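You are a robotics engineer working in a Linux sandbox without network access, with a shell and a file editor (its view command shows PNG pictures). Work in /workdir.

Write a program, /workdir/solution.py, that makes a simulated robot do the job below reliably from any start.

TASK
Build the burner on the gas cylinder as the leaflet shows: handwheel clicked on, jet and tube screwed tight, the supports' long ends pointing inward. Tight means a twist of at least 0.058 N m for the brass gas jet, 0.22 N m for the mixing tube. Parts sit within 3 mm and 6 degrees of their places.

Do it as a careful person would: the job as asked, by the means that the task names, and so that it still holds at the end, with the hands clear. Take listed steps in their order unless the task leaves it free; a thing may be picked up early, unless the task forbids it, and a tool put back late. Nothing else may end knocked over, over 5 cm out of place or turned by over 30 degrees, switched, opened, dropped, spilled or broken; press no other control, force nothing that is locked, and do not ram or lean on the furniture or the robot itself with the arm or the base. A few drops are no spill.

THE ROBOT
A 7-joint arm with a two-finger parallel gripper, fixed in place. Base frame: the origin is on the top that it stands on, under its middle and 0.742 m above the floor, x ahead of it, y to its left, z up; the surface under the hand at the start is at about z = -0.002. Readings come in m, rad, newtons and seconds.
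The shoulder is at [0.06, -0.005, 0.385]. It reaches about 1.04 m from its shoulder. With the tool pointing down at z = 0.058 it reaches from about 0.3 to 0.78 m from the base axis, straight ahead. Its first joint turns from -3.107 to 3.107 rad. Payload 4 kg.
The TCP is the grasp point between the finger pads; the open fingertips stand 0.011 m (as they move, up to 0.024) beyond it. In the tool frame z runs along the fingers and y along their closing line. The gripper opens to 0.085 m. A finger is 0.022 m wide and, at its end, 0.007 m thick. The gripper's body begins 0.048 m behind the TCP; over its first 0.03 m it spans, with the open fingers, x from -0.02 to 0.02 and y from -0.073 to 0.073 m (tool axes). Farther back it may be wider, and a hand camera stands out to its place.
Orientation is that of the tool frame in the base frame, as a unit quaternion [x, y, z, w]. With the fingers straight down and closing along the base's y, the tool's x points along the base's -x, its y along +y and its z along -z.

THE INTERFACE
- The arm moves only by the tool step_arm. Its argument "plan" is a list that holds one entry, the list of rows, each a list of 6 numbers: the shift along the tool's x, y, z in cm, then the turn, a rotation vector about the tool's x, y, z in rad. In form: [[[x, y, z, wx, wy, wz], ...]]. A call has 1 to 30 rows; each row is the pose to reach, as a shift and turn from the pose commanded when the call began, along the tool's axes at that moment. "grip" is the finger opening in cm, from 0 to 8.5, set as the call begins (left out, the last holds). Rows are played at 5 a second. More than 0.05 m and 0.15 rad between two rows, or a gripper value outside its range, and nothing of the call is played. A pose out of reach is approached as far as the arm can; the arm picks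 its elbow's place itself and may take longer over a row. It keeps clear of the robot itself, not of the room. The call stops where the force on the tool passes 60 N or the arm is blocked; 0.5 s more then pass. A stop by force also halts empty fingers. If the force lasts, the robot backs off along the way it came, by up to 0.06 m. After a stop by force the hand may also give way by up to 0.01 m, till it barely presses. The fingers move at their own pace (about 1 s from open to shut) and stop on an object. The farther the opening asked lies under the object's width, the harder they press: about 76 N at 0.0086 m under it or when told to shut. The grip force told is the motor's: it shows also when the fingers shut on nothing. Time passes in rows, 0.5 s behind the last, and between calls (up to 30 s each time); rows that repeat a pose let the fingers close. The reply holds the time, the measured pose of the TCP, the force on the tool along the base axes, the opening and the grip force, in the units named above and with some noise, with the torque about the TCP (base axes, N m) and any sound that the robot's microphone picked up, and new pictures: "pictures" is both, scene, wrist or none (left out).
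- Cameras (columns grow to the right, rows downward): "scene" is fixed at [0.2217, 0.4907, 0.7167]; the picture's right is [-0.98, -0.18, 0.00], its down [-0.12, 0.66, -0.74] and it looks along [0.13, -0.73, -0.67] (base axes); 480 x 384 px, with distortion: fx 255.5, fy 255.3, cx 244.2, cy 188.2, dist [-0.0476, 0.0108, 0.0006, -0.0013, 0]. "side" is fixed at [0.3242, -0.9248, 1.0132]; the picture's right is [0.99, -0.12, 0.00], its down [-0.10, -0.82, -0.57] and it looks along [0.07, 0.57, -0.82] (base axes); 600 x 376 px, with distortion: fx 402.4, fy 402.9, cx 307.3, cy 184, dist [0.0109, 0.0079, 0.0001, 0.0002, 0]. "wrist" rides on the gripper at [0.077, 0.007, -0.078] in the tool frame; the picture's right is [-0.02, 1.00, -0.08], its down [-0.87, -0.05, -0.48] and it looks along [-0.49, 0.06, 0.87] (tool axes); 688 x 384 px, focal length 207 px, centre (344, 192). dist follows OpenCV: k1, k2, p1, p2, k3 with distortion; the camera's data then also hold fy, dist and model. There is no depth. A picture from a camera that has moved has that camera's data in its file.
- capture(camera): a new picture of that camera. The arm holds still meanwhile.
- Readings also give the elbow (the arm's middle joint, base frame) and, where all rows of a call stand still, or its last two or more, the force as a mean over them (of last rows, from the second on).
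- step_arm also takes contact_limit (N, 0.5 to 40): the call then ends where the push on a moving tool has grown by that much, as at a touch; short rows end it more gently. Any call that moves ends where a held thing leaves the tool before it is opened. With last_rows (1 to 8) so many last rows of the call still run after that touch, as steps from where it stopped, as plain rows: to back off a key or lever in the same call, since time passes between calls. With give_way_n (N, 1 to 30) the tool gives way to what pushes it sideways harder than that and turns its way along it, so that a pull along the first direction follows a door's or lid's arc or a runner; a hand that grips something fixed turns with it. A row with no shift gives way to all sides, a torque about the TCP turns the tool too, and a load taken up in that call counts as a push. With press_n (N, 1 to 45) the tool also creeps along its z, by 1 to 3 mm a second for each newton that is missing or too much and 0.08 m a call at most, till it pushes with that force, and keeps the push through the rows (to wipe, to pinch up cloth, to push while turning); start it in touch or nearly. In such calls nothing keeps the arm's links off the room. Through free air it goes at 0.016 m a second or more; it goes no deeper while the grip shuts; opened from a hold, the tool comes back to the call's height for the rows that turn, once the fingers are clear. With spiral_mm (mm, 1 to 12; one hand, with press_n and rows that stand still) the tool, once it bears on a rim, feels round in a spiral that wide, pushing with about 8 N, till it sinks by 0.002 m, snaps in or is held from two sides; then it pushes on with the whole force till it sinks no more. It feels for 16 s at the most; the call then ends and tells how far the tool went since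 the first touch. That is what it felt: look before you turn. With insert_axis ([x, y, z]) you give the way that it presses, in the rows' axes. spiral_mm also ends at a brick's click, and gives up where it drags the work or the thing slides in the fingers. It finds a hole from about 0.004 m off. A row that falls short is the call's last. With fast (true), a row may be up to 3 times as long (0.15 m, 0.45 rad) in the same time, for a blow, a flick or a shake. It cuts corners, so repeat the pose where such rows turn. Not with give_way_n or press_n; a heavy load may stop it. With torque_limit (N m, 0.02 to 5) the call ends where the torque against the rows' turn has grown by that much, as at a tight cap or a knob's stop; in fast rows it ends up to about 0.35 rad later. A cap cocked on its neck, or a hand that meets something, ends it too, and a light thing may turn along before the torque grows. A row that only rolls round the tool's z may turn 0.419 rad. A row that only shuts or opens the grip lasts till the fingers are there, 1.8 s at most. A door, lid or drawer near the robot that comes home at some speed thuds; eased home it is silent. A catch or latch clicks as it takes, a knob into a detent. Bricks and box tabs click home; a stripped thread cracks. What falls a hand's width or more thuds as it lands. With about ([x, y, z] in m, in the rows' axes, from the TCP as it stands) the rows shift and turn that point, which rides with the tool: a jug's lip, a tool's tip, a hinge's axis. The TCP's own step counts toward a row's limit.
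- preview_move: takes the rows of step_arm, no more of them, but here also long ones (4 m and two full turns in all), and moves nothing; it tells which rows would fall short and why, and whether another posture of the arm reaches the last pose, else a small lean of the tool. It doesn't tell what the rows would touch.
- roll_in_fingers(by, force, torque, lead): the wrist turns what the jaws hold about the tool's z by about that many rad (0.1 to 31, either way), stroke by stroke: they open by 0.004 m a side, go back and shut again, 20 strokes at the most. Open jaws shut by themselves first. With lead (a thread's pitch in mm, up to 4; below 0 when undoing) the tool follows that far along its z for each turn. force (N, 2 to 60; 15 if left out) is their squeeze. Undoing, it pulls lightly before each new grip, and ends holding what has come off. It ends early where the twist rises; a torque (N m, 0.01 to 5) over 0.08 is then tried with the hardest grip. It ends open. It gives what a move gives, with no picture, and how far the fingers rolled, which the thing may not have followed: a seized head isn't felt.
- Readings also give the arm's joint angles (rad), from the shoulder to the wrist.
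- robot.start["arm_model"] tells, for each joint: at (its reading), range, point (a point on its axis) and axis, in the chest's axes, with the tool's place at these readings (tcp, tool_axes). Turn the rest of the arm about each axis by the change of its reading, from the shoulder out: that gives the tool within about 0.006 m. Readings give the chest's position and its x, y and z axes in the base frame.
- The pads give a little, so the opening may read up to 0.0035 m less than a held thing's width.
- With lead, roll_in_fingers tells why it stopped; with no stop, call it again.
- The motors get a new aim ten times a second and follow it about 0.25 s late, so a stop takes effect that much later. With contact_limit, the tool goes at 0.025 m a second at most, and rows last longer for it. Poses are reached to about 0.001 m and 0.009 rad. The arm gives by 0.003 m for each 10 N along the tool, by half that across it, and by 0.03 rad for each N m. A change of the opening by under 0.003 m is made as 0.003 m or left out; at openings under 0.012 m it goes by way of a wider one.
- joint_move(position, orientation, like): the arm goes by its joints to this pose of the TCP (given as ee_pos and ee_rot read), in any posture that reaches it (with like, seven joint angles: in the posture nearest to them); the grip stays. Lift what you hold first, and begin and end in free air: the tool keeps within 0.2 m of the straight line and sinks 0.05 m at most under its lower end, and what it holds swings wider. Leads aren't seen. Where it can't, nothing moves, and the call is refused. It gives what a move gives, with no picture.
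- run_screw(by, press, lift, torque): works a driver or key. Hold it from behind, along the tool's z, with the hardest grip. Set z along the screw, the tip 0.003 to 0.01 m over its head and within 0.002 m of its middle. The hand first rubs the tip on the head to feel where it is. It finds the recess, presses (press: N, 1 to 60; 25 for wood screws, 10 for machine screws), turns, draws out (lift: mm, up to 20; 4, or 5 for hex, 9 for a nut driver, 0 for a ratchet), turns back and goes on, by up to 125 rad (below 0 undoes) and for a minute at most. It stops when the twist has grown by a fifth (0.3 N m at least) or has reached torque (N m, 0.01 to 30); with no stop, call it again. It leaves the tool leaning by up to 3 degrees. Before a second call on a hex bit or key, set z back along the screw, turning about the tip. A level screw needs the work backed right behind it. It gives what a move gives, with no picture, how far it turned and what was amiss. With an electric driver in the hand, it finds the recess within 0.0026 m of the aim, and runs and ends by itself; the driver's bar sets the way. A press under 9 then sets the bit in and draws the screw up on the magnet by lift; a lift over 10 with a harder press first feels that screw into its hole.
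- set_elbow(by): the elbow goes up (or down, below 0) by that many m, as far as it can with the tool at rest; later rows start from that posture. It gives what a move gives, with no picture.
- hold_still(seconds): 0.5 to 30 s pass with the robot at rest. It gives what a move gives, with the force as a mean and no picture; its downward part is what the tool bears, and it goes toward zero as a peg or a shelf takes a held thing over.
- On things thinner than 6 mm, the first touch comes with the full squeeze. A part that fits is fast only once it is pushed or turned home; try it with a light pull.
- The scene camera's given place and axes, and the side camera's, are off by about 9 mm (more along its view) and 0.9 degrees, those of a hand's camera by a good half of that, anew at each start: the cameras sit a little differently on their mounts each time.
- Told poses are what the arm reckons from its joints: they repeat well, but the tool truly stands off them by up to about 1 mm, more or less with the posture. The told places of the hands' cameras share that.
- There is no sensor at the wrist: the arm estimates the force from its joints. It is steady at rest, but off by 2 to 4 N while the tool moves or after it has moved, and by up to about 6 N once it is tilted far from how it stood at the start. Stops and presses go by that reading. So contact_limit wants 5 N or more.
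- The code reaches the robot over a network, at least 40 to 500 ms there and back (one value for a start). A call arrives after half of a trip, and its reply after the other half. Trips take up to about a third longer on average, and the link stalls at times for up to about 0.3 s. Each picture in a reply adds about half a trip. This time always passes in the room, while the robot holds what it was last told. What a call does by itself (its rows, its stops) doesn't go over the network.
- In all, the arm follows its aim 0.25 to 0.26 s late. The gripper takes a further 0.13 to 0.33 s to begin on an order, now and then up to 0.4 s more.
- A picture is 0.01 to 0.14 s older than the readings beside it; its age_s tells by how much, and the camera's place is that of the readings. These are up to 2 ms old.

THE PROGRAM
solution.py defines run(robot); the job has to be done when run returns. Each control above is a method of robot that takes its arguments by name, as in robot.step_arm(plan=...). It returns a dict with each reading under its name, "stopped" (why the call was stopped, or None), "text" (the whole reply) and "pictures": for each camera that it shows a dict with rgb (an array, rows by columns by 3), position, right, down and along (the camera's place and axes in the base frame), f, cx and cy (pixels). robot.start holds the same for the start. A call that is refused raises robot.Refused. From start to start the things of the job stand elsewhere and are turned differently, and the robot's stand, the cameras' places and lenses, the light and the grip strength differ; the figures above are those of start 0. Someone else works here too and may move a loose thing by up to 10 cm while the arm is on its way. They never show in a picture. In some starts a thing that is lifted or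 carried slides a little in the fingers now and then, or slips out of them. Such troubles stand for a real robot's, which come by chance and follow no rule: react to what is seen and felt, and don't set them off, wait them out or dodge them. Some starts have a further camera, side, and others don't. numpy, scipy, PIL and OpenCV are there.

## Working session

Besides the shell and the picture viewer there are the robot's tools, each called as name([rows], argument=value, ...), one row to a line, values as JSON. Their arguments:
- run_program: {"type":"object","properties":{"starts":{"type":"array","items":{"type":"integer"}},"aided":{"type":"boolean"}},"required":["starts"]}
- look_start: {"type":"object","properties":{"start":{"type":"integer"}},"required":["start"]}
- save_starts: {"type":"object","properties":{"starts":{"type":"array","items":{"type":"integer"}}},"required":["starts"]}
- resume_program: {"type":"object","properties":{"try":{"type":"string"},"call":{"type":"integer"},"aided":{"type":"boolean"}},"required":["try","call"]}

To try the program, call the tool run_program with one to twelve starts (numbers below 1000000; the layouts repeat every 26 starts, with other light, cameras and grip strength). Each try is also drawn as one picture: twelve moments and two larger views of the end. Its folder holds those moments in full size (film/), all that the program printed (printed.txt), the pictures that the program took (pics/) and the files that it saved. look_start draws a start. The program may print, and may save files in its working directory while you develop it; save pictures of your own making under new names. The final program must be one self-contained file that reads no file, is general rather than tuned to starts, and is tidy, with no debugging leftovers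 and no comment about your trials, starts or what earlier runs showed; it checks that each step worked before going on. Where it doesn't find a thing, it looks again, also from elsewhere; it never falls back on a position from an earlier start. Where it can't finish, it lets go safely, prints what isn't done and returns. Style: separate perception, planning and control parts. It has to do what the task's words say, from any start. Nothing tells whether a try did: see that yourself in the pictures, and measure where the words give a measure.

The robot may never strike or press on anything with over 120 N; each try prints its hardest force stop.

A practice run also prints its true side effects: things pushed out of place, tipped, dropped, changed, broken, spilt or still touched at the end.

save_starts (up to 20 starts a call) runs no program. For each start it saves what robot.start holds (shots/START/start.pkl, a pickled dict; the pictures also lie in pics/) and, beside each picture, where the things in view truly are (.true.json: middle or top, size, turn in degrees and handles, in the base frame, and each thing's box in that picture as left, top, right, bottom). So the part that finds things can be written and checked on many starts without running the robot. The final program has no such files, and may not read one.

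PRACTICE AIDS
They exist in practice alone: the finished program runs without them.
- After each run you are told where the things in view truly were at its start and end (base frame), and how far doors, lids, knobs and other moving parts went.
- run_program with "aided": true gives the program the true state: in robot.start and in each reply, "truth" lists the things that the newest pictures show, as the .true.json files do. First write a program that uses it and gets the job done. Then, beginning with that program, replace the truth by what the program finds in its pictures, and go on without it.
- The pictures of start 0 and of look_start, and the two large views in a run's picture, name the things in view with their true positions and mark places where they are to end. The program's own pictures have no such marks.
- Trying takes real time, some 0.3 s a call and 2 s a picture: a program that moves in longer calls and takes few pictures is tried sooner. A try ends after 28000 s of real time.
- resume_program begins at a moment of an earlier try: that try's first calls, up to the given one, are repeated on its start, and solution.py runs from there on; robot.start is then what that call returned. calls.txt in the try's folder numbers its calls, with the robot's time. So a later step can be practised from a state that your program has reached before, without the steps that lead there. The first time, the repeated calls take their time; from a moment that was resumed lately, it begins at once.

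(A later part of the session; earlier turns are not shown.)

```bash
cd /workdir && cat src/l_plan.py
```

```text
class Setback(Exception):
    """A step didn't work; the message says what was seen or felt."""


Hold = collections.namedtuple("Hold", "part grip frame")  # frame: the part in the tool frame
Berth = collections.namedtuple("Berth", "cost frame way free loaded")  # postures just off the part's frame
Transfer = collections.namedtuple("Transfer", "cost hold pick place")

WIDE_OPEN = 0.085
FINGERTIPS = Grip((0, 0, 0), EY, 0, 0, play=0)  # shut fingers that rest on a part
STANDOFF = 0.05  # where the straight approach to a part begins
STEEPEST = 66 * DEG
EASY_REACH = 0.55
PAD_HALF_WIDTH = 11 * MM
ARM_RADIUS = 0.055
ELBOW_RADIUS = 0.072
SIGHT_LINE = unit((-0.38, -0.04, 0.92))  # from the camera, between the open fingers, in the tool frame
JOINT_LEVERS = np.array([0.8, 0.8, 0.6, 0.6, 0.3, 0.33, 0.1])


@functools.cache
def hand_points(gap_mm):
    """Points all over the hand, in the tool frame, and the room that each of them wants."""
    hulls = finger_hulls(gap_mm * MM) + WRIST_HULLS
    points = np.vstack(hulls + [np.linspace(a, b, 5) for hull in hulls for a, b in itertools.combinations(hull, 2)])
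    margins = 0.5 * MM + 0.025 * (fingertip(gap_mm * MM) - points[:, 2])
    cells = np.where(margins < 0.9 * MM, 3 * MM, 12 * MM)[:, None]
    kept = np.unique(np.round(points / cells) * cells, axis=0, return_index=True)[1]
    return points[kept], margins[kept]


def attitudes():
    """Axes for the hand: pointing down, then leaning more and more, and rolled in every way."""
    leans = [np.zeros(3)] + [tilt * DEG * heading(angle) for tilt in (18, 36, 54) for angle in around(10)]
    return [rotation(lean) @ axes_from(-EZ, heading(roll)) for lean in leans for roll in around(12)]


def backed(tool, distance):
    return tool @ pose(-distance * EZ)


def width_of(hold):
    return hold.grip.width * size_of(hold.frame)


def opening_for(hold):
    return min(width_of(hold) + hold.grip.skew + hold.grip.play, WIDE_OPEN)


def least_cost(hold, frames):
    """What it costs at least to hold a part like this in one of the frames: for the grip and the hand's tilt."""
    rises = (np.array(frames) @ inverse(hold.frame))[:, 2]
    tilts = np.arccos(np.clip(-rises[:, 2], -1, 1))
    return hold.grip.cost + np.min((tilts / (40 * DEG)) ** 2 + (rises[:, 1] / 0.25) ** 2)


def shortest_way(postures, clear, toll):
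    """The stops on the cheapest way from the first posture to the second that is clear throughout, or None."""
    postures = np.array(postures[:2] + list(filter(clear, postures[2:])))
    lengths = np.abs(postures[:, None] - postures).max(axis=2) + list(map(toll, postures))

    @functools.cache
    def blocked(leg):
        a, b = postures[list(leg)]
        count = 2 + int(norm((a - b) * JOINT_LEVERS) / 0.015)
        scattered = np.argsort((np.arange(count) - count // 2) * 0.618 % 1)
        return not all(map(clear, np.linspace(a, b, count)[scattered]))

    while True:
        totals, onward = dijkstra(lengths, indices=1, return_predecessors=True)
        if np.isinf(totals[0]):
            return None
        way = [0]
        while way[-1] != 1:
            way.append(onward[way[-1]])
        leg = next(filter(blocked, itertools.pairwise(way)), None)
        if leg is None:
            return list(postures[way[1:]])
        lengths[leg] = lengths[leg[::-1]] = np.inf


def hold_with(part, scale, grip, axes, lean):
    """The hold with these tool axes (in the part's frame); a leaning hand pinches with its pads' lower corners."""
    aside = max(PAD_HALF_WIDTH - grip.reach / max(2 * abs(np.sin(lean)), 1e-6), 0)
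    depth = (grip.reach * scale - (PAD_HALF_WIDTH - aside) * abs(np.sin(lean))) / np.cos(lean)
    on_pad = np.array([-np.sign(lean) * aside, 0, fingertip(grip.width * scale) - depth])
    return Hold(part, grip, pose(on_pad, axes.T * scale) @ pose(-grip.point))


def fouls_part(hold):
    """Whether the hand would meet the part elsewhere than at the pinch."""
    shut, wide = width_of(hold) + hold.grip.skew, opening_for(hold)
    for gap, back, least in ((shut, 0, -1.5 * MM), (wide, 0, MM), (wide, 0.02, MM)):
        points = apply(inverse(hold.frame), hand_points(round(gap / MM))[0] - back * EZ)
        if hold.part.shape.distance(points).min() < least:
            return True
    return False


def holds(thing):
    """Each hold that can be had on the thing as it lies, with the frames of the thing that allow it."""
    spins = thing.part.spins(thing.frame)
    for grip, side, angle in itertools.product(thing.part.grips, (1, -1), around(40)):
        line = side * grip.line
        approach = rotation(angle * line) @ unit(np.cross(line, EY if line[0] else EX))
        axes = np.column_stack([np.cross(line, approach), line, approach])
        by_lean = collections.defaultdict(list)
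        for frame in spins:
            rises = rigid(frame)[2, :3] @ axes
            if -rises[2] > np.cos(STEEPEST) and abs(rises[1]) < 0.55:
                by_lean[round(np.arctan2(rises[0], -rises[2]) / (3 * DEG))].append(frame)
        for lean, frames in by_lean.items():
            yield hold_with(thing.part, size_of(thing.frame), grip, axes, lean * 3 * DEG), frames


class Planner:
    """Chooses postures, routes and grasps that keep clear of what the scene holds."""

    def __init__(self, kinematics, scene):
        self.kinematics, self.scene = kinematics, scene
        self.variety = 0.0  # raised after a setback, so that the next try is made another way
        self.chance = np.random.default_rng(0)

    def whim(self):
        return self.variety * self.chance.random()

    def room(self, joints, gap, hold=None, ignored=None, headroom=0.0):
        """How much room each point of the arm has to spare."""
        tool, pivots, _ = self.kinematics.chain(joints)
        hand, margins = hand_points(round(gap / MM))
        arm = np.vstack([np.linspace(apply(tool, -0.18 * EZ), pivots[5], 4), np.linspace(pivots[5], pivots[3], 8),
                         np.linspace(pivots[3], pivots[1], 11)[1:7]])
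        load = apply(tool @ hold.frame, hold.part.shape.corners) if hold else np.zeros((0, 3))
        points = np.vstack([apply(tool, hand), arm, load])
        distances = np.minimum(self.scene.distance(points, ignored), points[:, 2] - self.scene.floor - headroom)
        girths = np.where(norm(arm - pivots[3]) < MM, ELBOW_RADIUS, ARM_RADIUS)
        return distances - np.r_[margins, girths, np.zeros(len(load))]

    def strain(self, joints):
        """A cost for postures near the ends of the joints' ranges, or with the wrist straight or wound up."""
        return (ramp(self.kinematics.margin(joints), 0.4, 0) + ramp(abs(joints[5]), 0.45, 0.1)
                + 0.3 * abs(joints[4]) + 0.03 * abs(joints[6]))

    def waypoints(self, joints):
        """Postures that may lie on the way to or from this one: above it, behind it, aside, and drawn in."""
        tool = self.kinematics.chain(joints)[0]
        offsets = [height * EZ for height in (0.05, 0.12, 0.2, 0.3)] + [-0.08 * tool[:3, 2]]
        offsets += [0.1 * heading(angle) + height * EZ for angle in around(4) for height in (0.04, 0.22)]
        near = [self.kinematics.follow(shifted(tool, offset), joints) for offset in offsets]
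        reared = [joints - angle * np.eye(7)[1] for angle in (0.15, 0.35)]
        drawn_in = [np.r_[joints[0], 0.15, 0, 1.35, wrist, joints[6]] for wrist in (joints[4:6], (0, 1.4))]
        return [posture for posture in near + reared + drawn_in if posture is not None]

    def route(self, start, goal, gap, hold):
        """The postures to pass through, ending with the goal; farther from its ends, a route keeps more room."""
        ends = np.array([self.kinematics.chain(joints)[0][:3, 3] for joints in (start, goal)])
        spare = np.array([self.room(joints, gap, hold).min() for joints in (start, goal)]) - 2 * MM

        def roomy(ample, joints):
            offsets = ends - self.kinematics.chain(joints)[0][:3, 3]
            headroom = np.clip(norm(offsets[:, :2]).min() - 0.06, 0, self.scene.headroom)
            return self.room(joints, gap, hold, headroom=headroom).min() > min(ample, *(spare + 0.15 * norm(offsets)))

        def toll(joints):
            """Each stop takes time, and a load shouldn't be lifted higher than need be."""
            rise = self.kinematics.chain(joints)[0][2, 3] - ends[:, 2].max()
            return 0.3 + (5 * max(rise, 0) if hold else 0)

        postures = [start, goal, *self.waypoints(start), *self.waypoints(goal)]
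        for ample in (30 * MM, 12 * MM, 3 * MM):
            if stops := shortest_way(postures, functools.partial(roomy, ample), toll):
                return stops
        raise Setback("there is no clear way for the arm")

    def lookouts(self, joints, camera, point, distance, slant, earlier=(), apart=0.0):
        """Postures that show a point from about this slant, seen from it apart from the earlier views; best first."""
        now = self.kinematics.chain(joints)[0]
        choices = []
        for axes in attitudes():
            sight = axes @ SIGHT_LINE
            tool = pose(point - distance * sight - axes @ camera.mount[:3, 3], axes)
            if all(angle_between(sight, point - view.eye) > apart for view in earlier):
                lean, amiss = angle_between(axes[:, 2], -EZ), angle_between(sight, -EZ) - slant
                cost = (lean / (40 * DEG)) ** 2 + (amiss / (15 * DEG)) ** 2
                choices.append((cost + 0.2 * norm((axes - now[:3, :3]).ravel()) + self.whim(), tool))
        found = []
        for cost, tool in sorted(choices, key=first):
            for posture in self.kinematics.postures(tool):
                if (not self.scene.hides(point[None], apply(tool, camera.mount[:3, 3]))[0]
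                        and self.room(posture, WIDE_OPEN, headroom=self.scene.headroom / 4).min() > 0.015):
                    found.append((cost + self.strain(posture) + 0.25 * np.abs(posture - joints).max(), posture))
            if len(found) >= 10:
                break
        return [posture for _, posture in sorted(found, key=first)]

    def berth(self, hold, frame, way, ignored, roll=0.0):
        """How the hand gets to a part in this frame, empty along its fingers and loaded along the way; or None."""
        tool, shut, wide = frame @ inverse(hold.frame), width_of(hold), opening_for(hold)
        if apply(tool, hand_points(round(wide / MM))[0])[:, 2].min() < self.scene.floor:
            return None
        steps = [(tool, wide), (tool, shut), (shifted(tool, way / 2), shut), (backed(tool, STANDOFF / 2), wide),
                 (backed(tool, STANDOFF), wide), (shifted(tool, way), shut)]
        for posture in self.kinematics.postures(tool, roll):
            cost, postures = least_cost(hold, [frame]) + self.whim(), []
            for target, gap in steps:
                joints = self.kinematics.follow(target, posture)
                room = None if joints is None else self.room(joints, gap, ignored=ignored)
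                if room is None or room.min() < 0:
                    break
                cost += (self.strain(joints) + np.sum(ramp(room, 0.025, 0) ** 2) / 40) / len(steps)
                postures.append(joints)
            else:
                return Berth(cost, frame, way, *postures[-2:])
        return None

    def best_berth(self, hold, frames, way, ignored):
        berths = (self.berth(hold, frame, way, ignored) for frame in frames
                  if angle_between((frame @ inverse(hold.frame))[:3, 2], -EZ) < STEEPEST)
        return min(filter(None, berths), key=first, default=None)

    def way_off(self, thing):
        """The shift that takes a thing clear of its seat, or up from the table and out from under the cylinder."""
        if thing.seat:
            return unit(thing.frame[:3, 2]) * (thing.part.stroke + 0.025)
        outward = (thing.middle - self.scene.valve[:3, 3]) * (1, 1, 0)
        low = thing.middle[2] < self.scene.level + 0.04
        return STANDOFF * EZ + low * max(0.145 - norm(outward), 0) * unit(outward)

    def options(self, thing):
        """Each hold on the thing, with its least cost and a function that works out its berth when first asked."""

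        def berth(hold, frames):
            return not fouls_part(hold) and self.best_berth(hold, frames, self.way_off(thing), thing)

        return [(least_cost(hold, frames), hold, functools.cache(functools.partial(berth, hold, frames)))
                for hold, frames in holds(thing)]

    def transfer(self, options, goal, ignored):
        """The best of the options that takes a thing to where the goal is, in one hold; or None."""
        frames = goal.part.spins(goal.frame)
        choices = [(least + least_cost(hold, frames), hold, pick) for least, hold, pick in options
                   if hold.grip.fits or not goal.seat]
        best = None
        for least, hold, pick in sorted(choices, key=first):
            if best and least > best.cost - 0.5:
                break
            if place := pick() and self.best_berth(hold, frames, self.way_off(goal), ignored):
                found = Transfer(pick().cost + place.cost, hold, pick(), place)
                best = min(best or found, found, key=first)
        return best

    def fitting(self, thing, seat):
        """The transfer of the thing straight onto its seat, or None."""
        goal = Thing(thing.shape, self.scene.valve @ seat.start, part=thing.part, seat=seat)
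        return self.transfer(self.options(thing), goal, thing)

    def roominess(self, points, ignored):
        """How good the points are as places for a part: away from other things, and within easy reach."""
        room = np.minimum(self.scene.distance(points, ignored, 0.2), 0.2)
        return room - 0.2 * np.abs(norm(points[:, :2]) - EASY_REACH)

    def free_spots(self, ignored):
        """A few roomy spots on the table."""
        points = ROOM.grid(self.scene.level + 0.01)
        easy = np.abs(norm(points[..., :2]) - EASY_REACH) < 0.17
        merit = np.zeros(easy.shape)
        merit[easy] = self.roominess(points[easy], ignored)
        return ROOM.peaks(merit, 0.06, 4, self.scene.level)[0]

    def detour(self, thing, seat):
        """A transfer to a free spot, or None; if it can, the thing then lies fit to be put on or on a better face."""
        part, options, makeshift = thing.part, self.options(thing), None
        lies_on = np.argmin([angle_between(up, thing.frame[2, :3]) for up in part.rests])
        for (rank, up), spot in itertools.product(enumerate(part.rests), self.free_spots(thing)):
            for frame in sorted(part.lying(up, spot, size_of(thing.frame), 8), key=lambda frame: frame[:3, 2] @ spot):
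                laid = Thing(part.shape, frame, part=part)
                there = self.transfer(options, laid, thing)
                if there and (rank < lies_on or self.fitting(laid, seat)):
                    return there
                makeshift = makeshift or there
        return makeshift

    def drag(self, thing):
        """The hold and berth with which fingertips, set on the thing, draw it to where there is more room."""
        body = apply(thing.frame, thing.shape.filling)
        least = min(self.scene.distance(body, thing).min(), 0)
        ways = [way for way in (0.09 * heading(angle) for angle in around(16))
                if self.scene.distance(np.vstack(np.linspace(body, body + way, 7)[1:]), thing).min() > least]
        ways.sort(key=lambda way: -self.roominess(body + way + 0.05 * EZ, thing).mean() + 0.01 * self.whim())
        tops = body[np.argsort(-body[:, 2])[:60:8]]
        tops[:, 2] = self.scene.relief(tops + 0.02 * EZ)
        for axes, top in itertools.product(attitudes(), tops):
            hand = hand_points(0)[0] @ axes.T
            tip = hand[hand[:, 2] < hand[:, 2].min() + MM].mean(axis=0)
            hold = Hold(thing.part, FINGERTIPS, inverse(pose(top - tip + 2.5 * MM * EZ, axes)) @ thing.frame)
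            if not fouls_part(hold) and self.berth(hold, thing.frame, 0.01 * EZ, thing):
                for berth in filter(None, (self.berth(hold, thing.frame, way, thing) for way in ways[:4])):
                    return hold, berth
        raise Setback(f"the hand can't get at the {thing.part.name}")

    def resting_places(self, hold, tool):
        """Berths for laying the held part on a free spot: on one of its faces, or else just as it is held."""
        part = hold.part
        for up, spot in itertools.product([*part.rests, unit((tool @ hold.frame)[2, :3])], self.free_spots(None)):
            frames = [spun for frame in part.lying(up, spot, size_of(hold.frame), 4) for spun in part.spins(frame)]
            yield from filter(None, [self.best_berth(hold, frames, STANDOFF * EZ, None)])

    def screwing(self, thing):
        """The hold from straight above and its berth, with wrist and elbow wound back for turning clockwise."""
        part = thing.part
        hold = hold_with(part, size_of(thing.frame), part.grips[0], axes_from(-EZ, EX), 0.0)
        berths = filter(None, (self.berth(hold, frame, STANDOFF * EZ, thing, roll)
                               for frame in part.spins(thing.frame) for roll in (-0.6, 0.0)))
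        berth = min(berths, key=lambda berth: berth.cost + berth.free[2] + abs(berth.free[6] - 1.3), default=None)
        if berth is None:
            raise Setback(f"the hand can't get over the {part.name}")
        return hold, berth
```

```bash
cd /workdir && cat src/m_arm.py
```

```text
# ======================================================================================
# Control
# ======================================================================================

ROWS_PER_SECOND = 5
STILL = [0.0] * 6
TOUCH = 8.0  # newtons at which a careful move ends
YIELD = 0.25 * MM  # how far the arm gives for each newton


class Refusal(Setback):
    """The robot wouldn't make a move."""


class Bump(Setback):
    """The arm met something on a way that was taken for free."""


class Arm:
    """The robot's controls, in poses of the base frame. A call that loses the held part raises a Setback."""

    def __init__(self, robot, kinematics):
        self.robot, self.kinematics, self.reading = robot, kinematics, robot.start
        self.camera = Camera(self.reading, self.picture())
        self.hold = None

    @property
    def pose(self):
        return tool_pose(self.reading)

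    @property
    def joints(self):
        return np.array(self.reading["joint angles"])

    @property
    def gap(self):
        return float(np.clip(self.reading["finger_gap"], 0, WIDE_OPEN))

    def picture(self):
        return self.robot.capture(camera="wrist")["pictures"]["wrist"]

    def look(self):
        return View(self.picture(), self.camera, self.gap)

    def may_hold(self, hold):
        return self.gap > max(width_of(hold) - 5 * MM, 1.5 * MM)

    def call(self, control, **arguments):
        """Runs one control; gives why it stopped, or None."""
        try:
            self.reading = control(**arguments)
        except self.robot.Refused as refusal:
            raise Refusal(f"the robot refused a move: {refusal}") from None
        if self.hold and not self.may_hold(self.hold):
            part, self.hold = self.hold.part, None
            raise Setback(f"the {part.name} isn't in the fingers")
        return self.reading["stopped"]

    def move(self, target, speed=0.08, **options):
        """Goes straight to the target; gives why it stopped, or None."""
        path = straight_path(pose(), inverse(self.pose) @ target, speed / ROWS_PER_SECOND, 0.14)
        rows = [np.r_[100 * step[:3, 3], rotation_vector(step[:3, :3])].tolist() for step in path]
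        return self.call(self.robot.step_arm, plan=[rows[:30]], **options)

    def settle(self, target):
        """Takes out what little the arm is off the target."""
        for _ in range(3):
            shift, turn = difference(self.pose, target)
            if norm(shift) < 0.25 * MM and norm(turn) < 0.25 * DEG:
                break
            self.move(target)

    def hop(self, joints):
        tool = self.kinematics.chain(joints)[0]
        stopped = self.call(self.robot.joint_move, position=tool[:3, 3].tolist(), like=joints.tolist(),
                            orientation=Rotation.from_matrix(tool[:3, :3]).as_quat().tolist())
        if norm(difference(self.pose, tool)[0]) > 0.01:
            raise Bump(f"the arm stopped on its way: {stopped}")

    def swing(self, goal, stretch=1.2):
        """Goes to a posture by the joints, in stretches short enough to be taken straight."""
        start = self.joints
        for joints in np.linspace(start, goal, 2 + int(np.abs(goal - start)[:6].max() / stretch))[1:]:
            try:
                self.hop(joints)
            except Refusal:
                if stretch < 0.2:
                    raise
                self.swing(joints, stretch / 3)

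    def rest(self, seconds):
        self.call(self.robot.hold_still, seconds=seconds)

    def open(self, gap):
        self.hold = None
        if abs(gap - self.gap) > 3 * MM:
            self.call(self.robot.step_arm, plan=[[STILL]], grip=float(100 * gap))

    def press(self, direction, force, seconds, **options):
        axis = self.pose[:3, :3].T @ unit(direction)
        return self.call(self.robot.step_arm, plan=[[STILL] * (seconds * ROWS_PER_SECOND)], press_n=force,
                         insert_axis=axis.tolist(), **options)

    def feel_to(self, target, way, beyond=0.0):
        """Goes gently to the target, coming from along the way, until it touches; gives how far short it is."""
        way = unit(way)
        if self.short_of(target, way) < 12 * MM or not self.move(shifted(target, 8 * MM * way), contact_limit=TOUCH):
            self.move(shifted(target, -beyond * way), speed=0.012, contact_limit=TOUCH)
        return self.short_of(target, way)

    def short_of(self, target, way):
        return difference(target, self.pose)[0] @ unit(way)

    def ease_off(self, way, force):
        """Takes back a push of this force."""
        self.move(shifted(self.pose, force * YIELD * unit(way)))

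    def back_away(self):
        self.move(backed(self.pose, STANDOFF), contact_limit=2 * TOUCH)

    def let_go(self):
        self.open(opening_for(self.hold))
        self.back_away()

    def grasp(self, hold, frame, way):
        """Takes the part that lies in this frame, and draws it clear along the way."""
        tool = frame @ inverse(hold.frame)
        if self.feel_to(tool, -tool[:3, 2]) > 4 * MM:
            raise Setback(f"the fingers met something before they were round the {hold.part.name}")
        if self.reading["stopped"]:
            self.ease_off(EZ, TOUCH / 2)
        hold = hold._replace(frame=inverse(self.pose) @ frame)
        self.call(self.robot.step_arm, plan=[[STILL]], grip=0.0)
        if not self.may_hold(hold) or self.gap > width_of(hold) + hold.grip.skew + 2.5 * MM:
            gap = self.gap
            self.open(opening_for(hold))
            raise Setback(f"the fingers shut to {gap / MM:.0f} mm, which isn't the width of the {hold.part.name}")
        self.hold = hold
        if self.move(shifted(self.pose, way), speed=0.05, contact_limit=40 if hold.part is WHEEL else 20):
            self.let_go()
            raise Setback(f"the {hold.part.name} doesn't come loose")

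    def drag(self, tool, way):
        """Sets the fingertips on what lies just under this pose, and draws it along the way."""
        self.move(shifted(tool, 4 * MM * EZ), contact_limit=TOUCH)
        self.feel_to(tool, EZ, beyond=7 * MM)
        self.move(shifted(self.pose, way), contact_limit=20)
        self.move(shifted(self.pose, 0.01 * EZ))
        self.back_away()

    def lay(self, frame):
        """Lays the held part down in this frame, or where it first bears."""
        self.feel_to(frame @ inverse(self.hold.frame), EZ)
        self.let_go()

    def insert(self, frame, seat):
        """Slides the held part along its axis into this frame; gives whether it went home on the seat."""
        tool, way = frame @ inverse(self.hold.frame), unit(frame[:3, 2])
        mouth = shifted(tool, (seat.part.stroke + 8 * MM) * way)
        self.move(mouth, contact_limit=TOUCH)
        self.settle(mouth)
        may_miss = seat.part is SUPPORT  # its foot can pass beside the post, so the socket's bottom has to be felt
        touched = self.move(shifted(tool, -(9 if may_miss else 1.5) * MM * way), speed=0.012, contact_limit=TOUCH)
        if may_miss and not touched:
            return False
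        if self.short_of(tool, way) > seat.slack:
            self.press(-way, TOUCH, 2, spiral_mm=6)
            touched = False
        short = self.short_of(tool, way)
        aside = norm(difference(tool, self.pose)[0] - short * way)
        home = -(10 * MM if may_miss else seat.slack + 2 * MM) < short < seat.slack and aside < 7 * MM
        if seat.clicks and home:
            return self.click(way)
        if not touched:
            self.ease_off(way, TOUCH / 2)
        return home

    def click(self, way):
        """Pushes against the way, harder and harder, until a snap is heard; gives whether it was."""
        force = TOUCH
        while "snap" not in self.reading["text"] and force < 44:
            force += 12
            self.press(-way, force, 2)
        heard = "snap" in self.reading["text"]
        self.ease_off(way, force)
        return heard

    def screw(self, hold, frame, thread):
        """Screws the part in this frame down from above, until the twist has risen to the thread's torque."""
        tool = frame @ inverse(hold.frame)
        if self.feel_to(tool, EZ) > 3 * MM:
            raise Setback(f"the fingers met something before they were round the {hold.part.name}")
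        self.settle(tool)
        for _ in range(8):
            stopped = self.call(self.robot.roll_in_fingers, by=20, force=thread.squeeze, torque=thread.torque,
                                lead=thread.pitch / MM)
            if stopped and "torque asked" in stopped:
                self.open(opening_for(hold))
                return self.back_away()
            if self.short_of(tool, EZ) < -thread.travel - 3 * MM:
                break
        raise Setback(f"the {hold.part.name} didn't get tight")
```

```bash
cd /workdir && cat src/p_job.py
```

```text
# ======================================================================================
# The job
# ======================================================================================

ATTEMPTS = 8
EASILY_KNOCKED = (CAP, SUPPORT)  # these are checked once more at the end
TROUBLES = (Setback, ValueError, IndexError, cv2.error)  # a fit that breaks down counts as a setback, too


class Scout:
    """Takes the camera round the table and keeps the scene up to date."""

    def __init__(self, arm, planner, scene):
        self.arm, self.planner, self.scene = arm, planner, scene
        self.rounds = 0

    def travel(self, goal, gap=None):
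        """Goes to a posture by a clear route, with the fingers at this opening if one is given."""
        if gap is not None:
            self.arm.open(gap)
        try:
            for joints in self.planner.route(self.arm.joints, goal, self.arm.gap, self.arm.hold):
                self.arm.swing(joints)
        except Bump:
            self.scene.set_table(inset(self.scene.table, 0.03))
            raise

    def view_of(self, point, distance, slant, earlier=(), apart=0.0):
        """A list with one new view of the point, from farther off if need be, or none if the arm can't get one."""
        for extra in (0, 0.06, 0.14):
            lookouts = self.planner.lookouts(self.arm.joints, self.arm.camera, point, distance + extra, slant, earlier, apart)
            for joints in lookouts[:3]:
                with contextlib.suppress(Setback):
                    self.travel(joints)
                    self.arm.open(WIDE_OPEN)
                    return [self.arm.look()]
        return []

    def views_of(self, point, distance, slant, count, apart):
        views = []
        for _ in range(count):
            views += self.view_of(point, distance, slant, views, apart)
        return views or [self.arm.look()]

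    def panorama(self):
        """Four views from where the hand is, a quarter turn apart."""
        self.arm.open(WIDE_OPEN)
        start, views = self.arm.joints, []
        for wrist in np.array([135, 45, -45, -135]) * np.copysign(DEG, start[6]):
            self.arm.swing(np.r_[start[:6], wrist])
            views.append(self.arm.look())
        return views

    def overview(self, middle):
        """Views of the table from high up, all round a point, and each time from other places."""
        self.rounds += 1
        phase = azimuth(middle) + (5 + 25 * self.rounds) * DEG
        spots = [np.r_[middle[:2], self.scene.level] + 0.3 * heading(phase + angle) for angle in around(6)]
        views = [view for spot in spots for view in self.view_of(spot, 0.48, 18 * DEG)]
        return views or [self.arm.look()]

    def comb(self):
        """Views that between them show all of the table within reach, also behind the tall things."""
        self.rounds += 1
        scene, views = self.scene, []
        spots = np.r_[scene.valve[:2, 3], scene.level + 0.01] + lattice(*[(way, 1.0, 0.07) for way in (EX, EY)])
        spots = spots[(scene.distance(spots) > 0.015) & (norm(spots) < REACH - 0.15)]
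        spots = spots[np.argsort(norm(spots - scene.valve[:3, 3] - 0.3 * heading(2.4 * self.rounds)))]
        while len(spots) and len(views) < 14:
            done = norm(spots - spots[0]) < 0.12
            for view in self.view_of(spots[0], 0.44, 15 * DEG):
                views.append(view)
                done |= view.shows(view.project(spots)) & (norm(spots - view.eye) < 0.58) & ~scene.hides(spots, view.eye)
            spots = spots[~done]
        return views or [self.arm.look()]

    def sight_valve(self, views):
        """The valve's frame, or None; the views from round it that bear it out are added to the others."""
        rough = find_cylinder(views, self.scene.palette, self.scene.table)
        if rough is None:
            return None
        views += self.overview(rough[:3, 3])
        return measure_valve(self.arm.camera, views, rough)

    def survey(self):
        """Finds the table, the cylinder, the leaflet and the kit, and measures the camera's mount on the way."""
        scene, camera = self.scene, self.arm.camera
        views = self.panorama()
        calibrate_on_pads(camera, views[:2])
        scene.palette = Palette(views)
        scene.set_table(find_table(views, scene.palette))
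        valve = self.seek("cylinder", views, self.arm.pose, lambda: self.sight_valve(views))
        cylinder = Thing(CYLINDER, valve)
        scene.things.append(cylinder)
        leaflet = self.seek("leaflet", views, valve, lambda: find_leaflet(views, scene.palette, scene.table, scene.things))
        scene.things.append(Thing(LEAFLET, leaflet, margin=0.01))
        scene.floor = 0.15
        close = self.views_of(valve[:3, 3], 0.2, 40 * DEG, 5, 35 * DEG)
        cylinder.frame = scene.valve = calibrate(camera, views + close, valve)
        scene.clarity = agreement(VALVE, scene.valve, close)
        scene.level = apply(scene.valve, -FLANGE_HEIGHT * MM * EZ)[2]
        take_stock(scene, views)
        if len(scene.loose()) < len(KIT):
            take_stock(scene, views + self.comb())
        scene.floor, scene.headroom = scene.level, 0.14

    def seek(self, name, views, middle, find):
        """What the finder gives; as long as that is nothing, views from round the middle are added."""
        for _ in range(3):
            found = find()
            if found is not None:
                return found
            views += self.overview(middle[:3, 3])
        raise Setback(f"the {name} wasn't found")

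    def look_on_table(self, part):
        """The loose parts of this kind that lie together on the table, measured from close by."""
        scene = self.scene
        for _ in range(3):
            if not scene.loose(part):
                blocks = scene.all(BLOCK) if part is SUPPORT else []
                close = [view for block in blocks for view in self.views_of(block.middle, 0.25, 35 * DEG, 2, 30 * DEG)]
                take_stock(scene, close + self.comb())
            if not scene.loose(part):
                break
            known = scene.loose(part)[0]
            views = self.views_of(known.middle, 0.15 + 1.2 * part.shape.reach, 28 * DEG, 2, 30 * DEG)
            found = look_again(scene, views, known)
            if found and norm(found.middle - known.middle) < 0.07:
                return [thing for thing in scene.loose(part) if norm(thing.middle - known.middle) < 0.07]
        return []

    def look_on_things(self, part):
        """A list with the part, if it has fallen on or against another thing."""
        scene = self.scene
        shoulder = [0.07 * heading(angle) - 0.03 * EZ for angle in around(5)]
        sites = [(thing.middle, 0.09) for kind in (SHIELD, BLOCK, BOARD) for thing in scene.loose(kind)]
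        sites += [(apply(scene.valve, 0.085 * EZ), 0.09)] + [(point, 0.05) for point in apply(scene.valve, shoulder)]
        best = (0.45 if part is JET else 0.34, None)  # bits of the valve look much like a jet
        for point, reach in sites:
            views = self.views_of(point, 0.2 + part.shape.reach, 35 * DEG, 3, 25 * DEG)
            best = max(best, Search(scene, views, part, past_things=False).match_tumbled(point, reach), key=first)
            if best[0] > CERTAIN:
                break
        scene.things += filter(None, best[1:])
        return scene.loose(part)

    def locate(self, part):
        things = self.look_on_table(part) or self.look_on_things(part)
        if not things:
            raise Setback(f"the {part.name} wasn't found")
        return things

    def inspect(self, seat):
        """The part that is on or over the seat, or None."""
        part, home = seat.part, self.scene.valve @ seat.frame
        views = self.views_of(apply(home, part.shape.middle), 0.15 + 1.2 * part.shape.reach, 45 * DEG, 2, 40 * DEG)
        frame = frame_on_burner(part, home, views, self.scene)
        self.scene.forget([thing for thing in self.scene.things if thing.seat is seat])
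        return None if frame is None else self.scene.put(part, frame, seat)


def sits_at(thing, frame, rise=0.0):
    """Whether the thing is in this frame, or up to so much short of it."""
    x, y, z = apply(inverse(frame), thing.middle) - thing.shape.middle
    axes = (2,) if thing.part.round else (0, 2)
    play = (3.5 if thing.part is SUPPORT else 2.8) * MM  # a support leans a little in its socket
    return (np.hypot(x, y) < play and -2.5 * MM < z < rise + 2 * MM
            and all(angle_between(thing.frame[:3, k], frame[:3, k]) < 6 * DEG for k in axes))


class Builder:
    """Puts the parts on the burner one by one, and checks each before it goes on."""

    def __init__(self, robot):
        kinematics = Kinematics(robot.start)
        self.scene = Scene()
        self.planner = Planner(kinematics, self.scene)
        self.arm = Arm(robot, kinematics)
        self.scout = Scout(self.arm, self.planner, self.scene)
        self.rest_posture = self.arm.joints
        self.approached = set()  # the seats to which a part has been brought
        self.done = set()

    def pick(self, thing, transfer):
        self.scout.travel(transfer.pick.free, opening_for(transfer.hold))
        frame = final_sighting(thing.part, transfer.pick.frame, self.arm.look())
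        if frame is None:
            raise Setback(f"the {thing.part.name} isn't where it was")
        self.arm.grasp(transfer.hold, frame, transfer.pick.way)
        self.scene.forget([thing])

    def lay_down(self, berth):
        self.scout.travel(berth.loaded)
        self.scene.put(self.arm.hold.part, berth.frame)
        self.approached &= self.done
        self.arm.lay(berth.frame)

    def lay_anew(self, thing, seat):
        """Lays the thing on a free spot; where the fingers can't get round it, draws it out of its corner."""
        if transfer := self.planner.detour(thing, seat):
            self.pick(thing, transfer)
            return self.lay_down(transfer.place)
        hold, berth = self.planner.drag(thing)
        self.scout.travel(berth.free, opening_for(hold))
        self.arm.drag(berth.frame @ inverse(hold.frame), berth.way)
        self.scene.forget([thing])
        self.scene.put(thing.part, shifted(thing.frame, berth.way))

    def fetch(self, seat, misplaced):
        """Takes the seat's part in a hold fit for putting it on, laying it anew if need be; gives the berth."""
        for _ in range(4):
            things = [misplaced] if misplaced else self.scout.locate(seat.part)
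            direct = [(transfer.cost, thing, transfer) for thing in things
                      if (transfer := self.planner.fitting(thing, seat))]
            if direct:
                _, thing, transfer = min(direct, key=first)
                self.pick(thing, transfer)
                return transfer.place
            self.lay_anew(things[0], seat)
            misplaced = None
        raise Setback(f"no hold was found on the {seat.part.name}")

    def put_on(self, seat, berth):
        self.scout.travel(berth.loaded)
        self.approached.add(seat)
        hold = self.arm.hold
        for _ in range(2):
            self.arm.hold = hold._replace(frame=frame_in_hand(hold.part, hold.frame, self.arm.look()))
            if self.arm.insert(berth.frame, seat):
                self.scene.put(seat.part, berth.frame, seat)
                return self.arm.let_go()
            self.arm.move(shifted(berth.frame @ inverse(self.arm.hold.frame), berth.way), speed=0.04)
        raise Setback(f"the {seat.part.name} didn't go home")

    def tighten(self, seat):
        thing = self.scene.put(seat.part, self.scene.valve @ seat.start, seat)
        hold, berth = self.planner.screwing(thing)
        self.scout.travel(berth.free, opening_for(hold))
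        self.arm.screw(hold, berth.frame, seat.thread)

    def install(self, seat):
        """One attempt at a step of the leaflet; after a setback at the seat, it first looks at what the seat holds."""
        home = self.scene.valve @ seat.frame
        thing = self.scout.inspect(seat) if seat in self.approached else None
        if seat.clicks or not (thing and sits_at(thing, home, seat.thread.travel if seat.thread else 0)):
            self.put_on(seat, self.fetch(seat, thing))
        if seat.thread:
            self.tighten(seat)
        if not self.in_place(seat):
            raise Setback(f"the {seat.part.name} doesn't sit in its place")

    def in_place(self, seat):
        thing = self.scout.inspect(seat)
        return thing and sits_at(thing, self.scene.valve @ seat.frame)

    def empty_hand(self):
        """Lays down what the hand holds: on a free spot if it can, or else straight below."""
        for berth in self.planner.resting_places(self.arm.hold, self.arm.pose):
            with contextlib.suppress(Setback):
                self.lay_down(berth)
            if not self.arm.hold:
                return
        frame = self.arm.pose @ self.arm.hold.frame
        self.arm.lay(shifted(frame, (self.scene.level - frame[2, 3]) * EZ))

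    def recover(self):
        """Gets the hand empty and free."""
        with contextlib.suppress(*TROUBLES):
            self.arm.rest(1.5)
            if self.arm.hold:
                self.empty_hand()
        with contextlib.suppress(*TROUBLES):
            if self.planner.room(self.arm.joints, self.arm.gap).min() < 0.01:
                self.arm.back_away()

    def do_step(self, seat):
        self.done.discard(seat)
        for attempt in range(ATTEMPTS):
            self.planner.variety = 0.5 * attempt
            try:
                self.install(seat)
                return self.done.add(seat)
            except TROUBLES as trouble:
                print(f"Setback: {trouble}.")
                self.recover()
        raise Setback(f"the {seat.part.name} couldn't be put on")

    def build(self):
        self.scout.survey()
        for seat in SEATS:
            self.do_step(seat)
        for seat in SEATS:
            if seat.part in EASILY_KNOCKED and not self.in_place(seat):
                self.do_step(seat)

    def withdraw(self):
        with contextlib.suppress(*TROUBLES):
            self.scout.travel(self.rest_posture)


def run(robot):
    builder = Builder(robot)
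    try:
        builder.build()
        print("The burner is built.")
    except TROUBLES as trouble:
        missing = [seat.part.name for seat in SEATS if seat not in builder.done]
        print(f"Stopped: {trouble}. Not done: {', '.join(missing) or 'the last check'}.")
    builder.withdraw()
```

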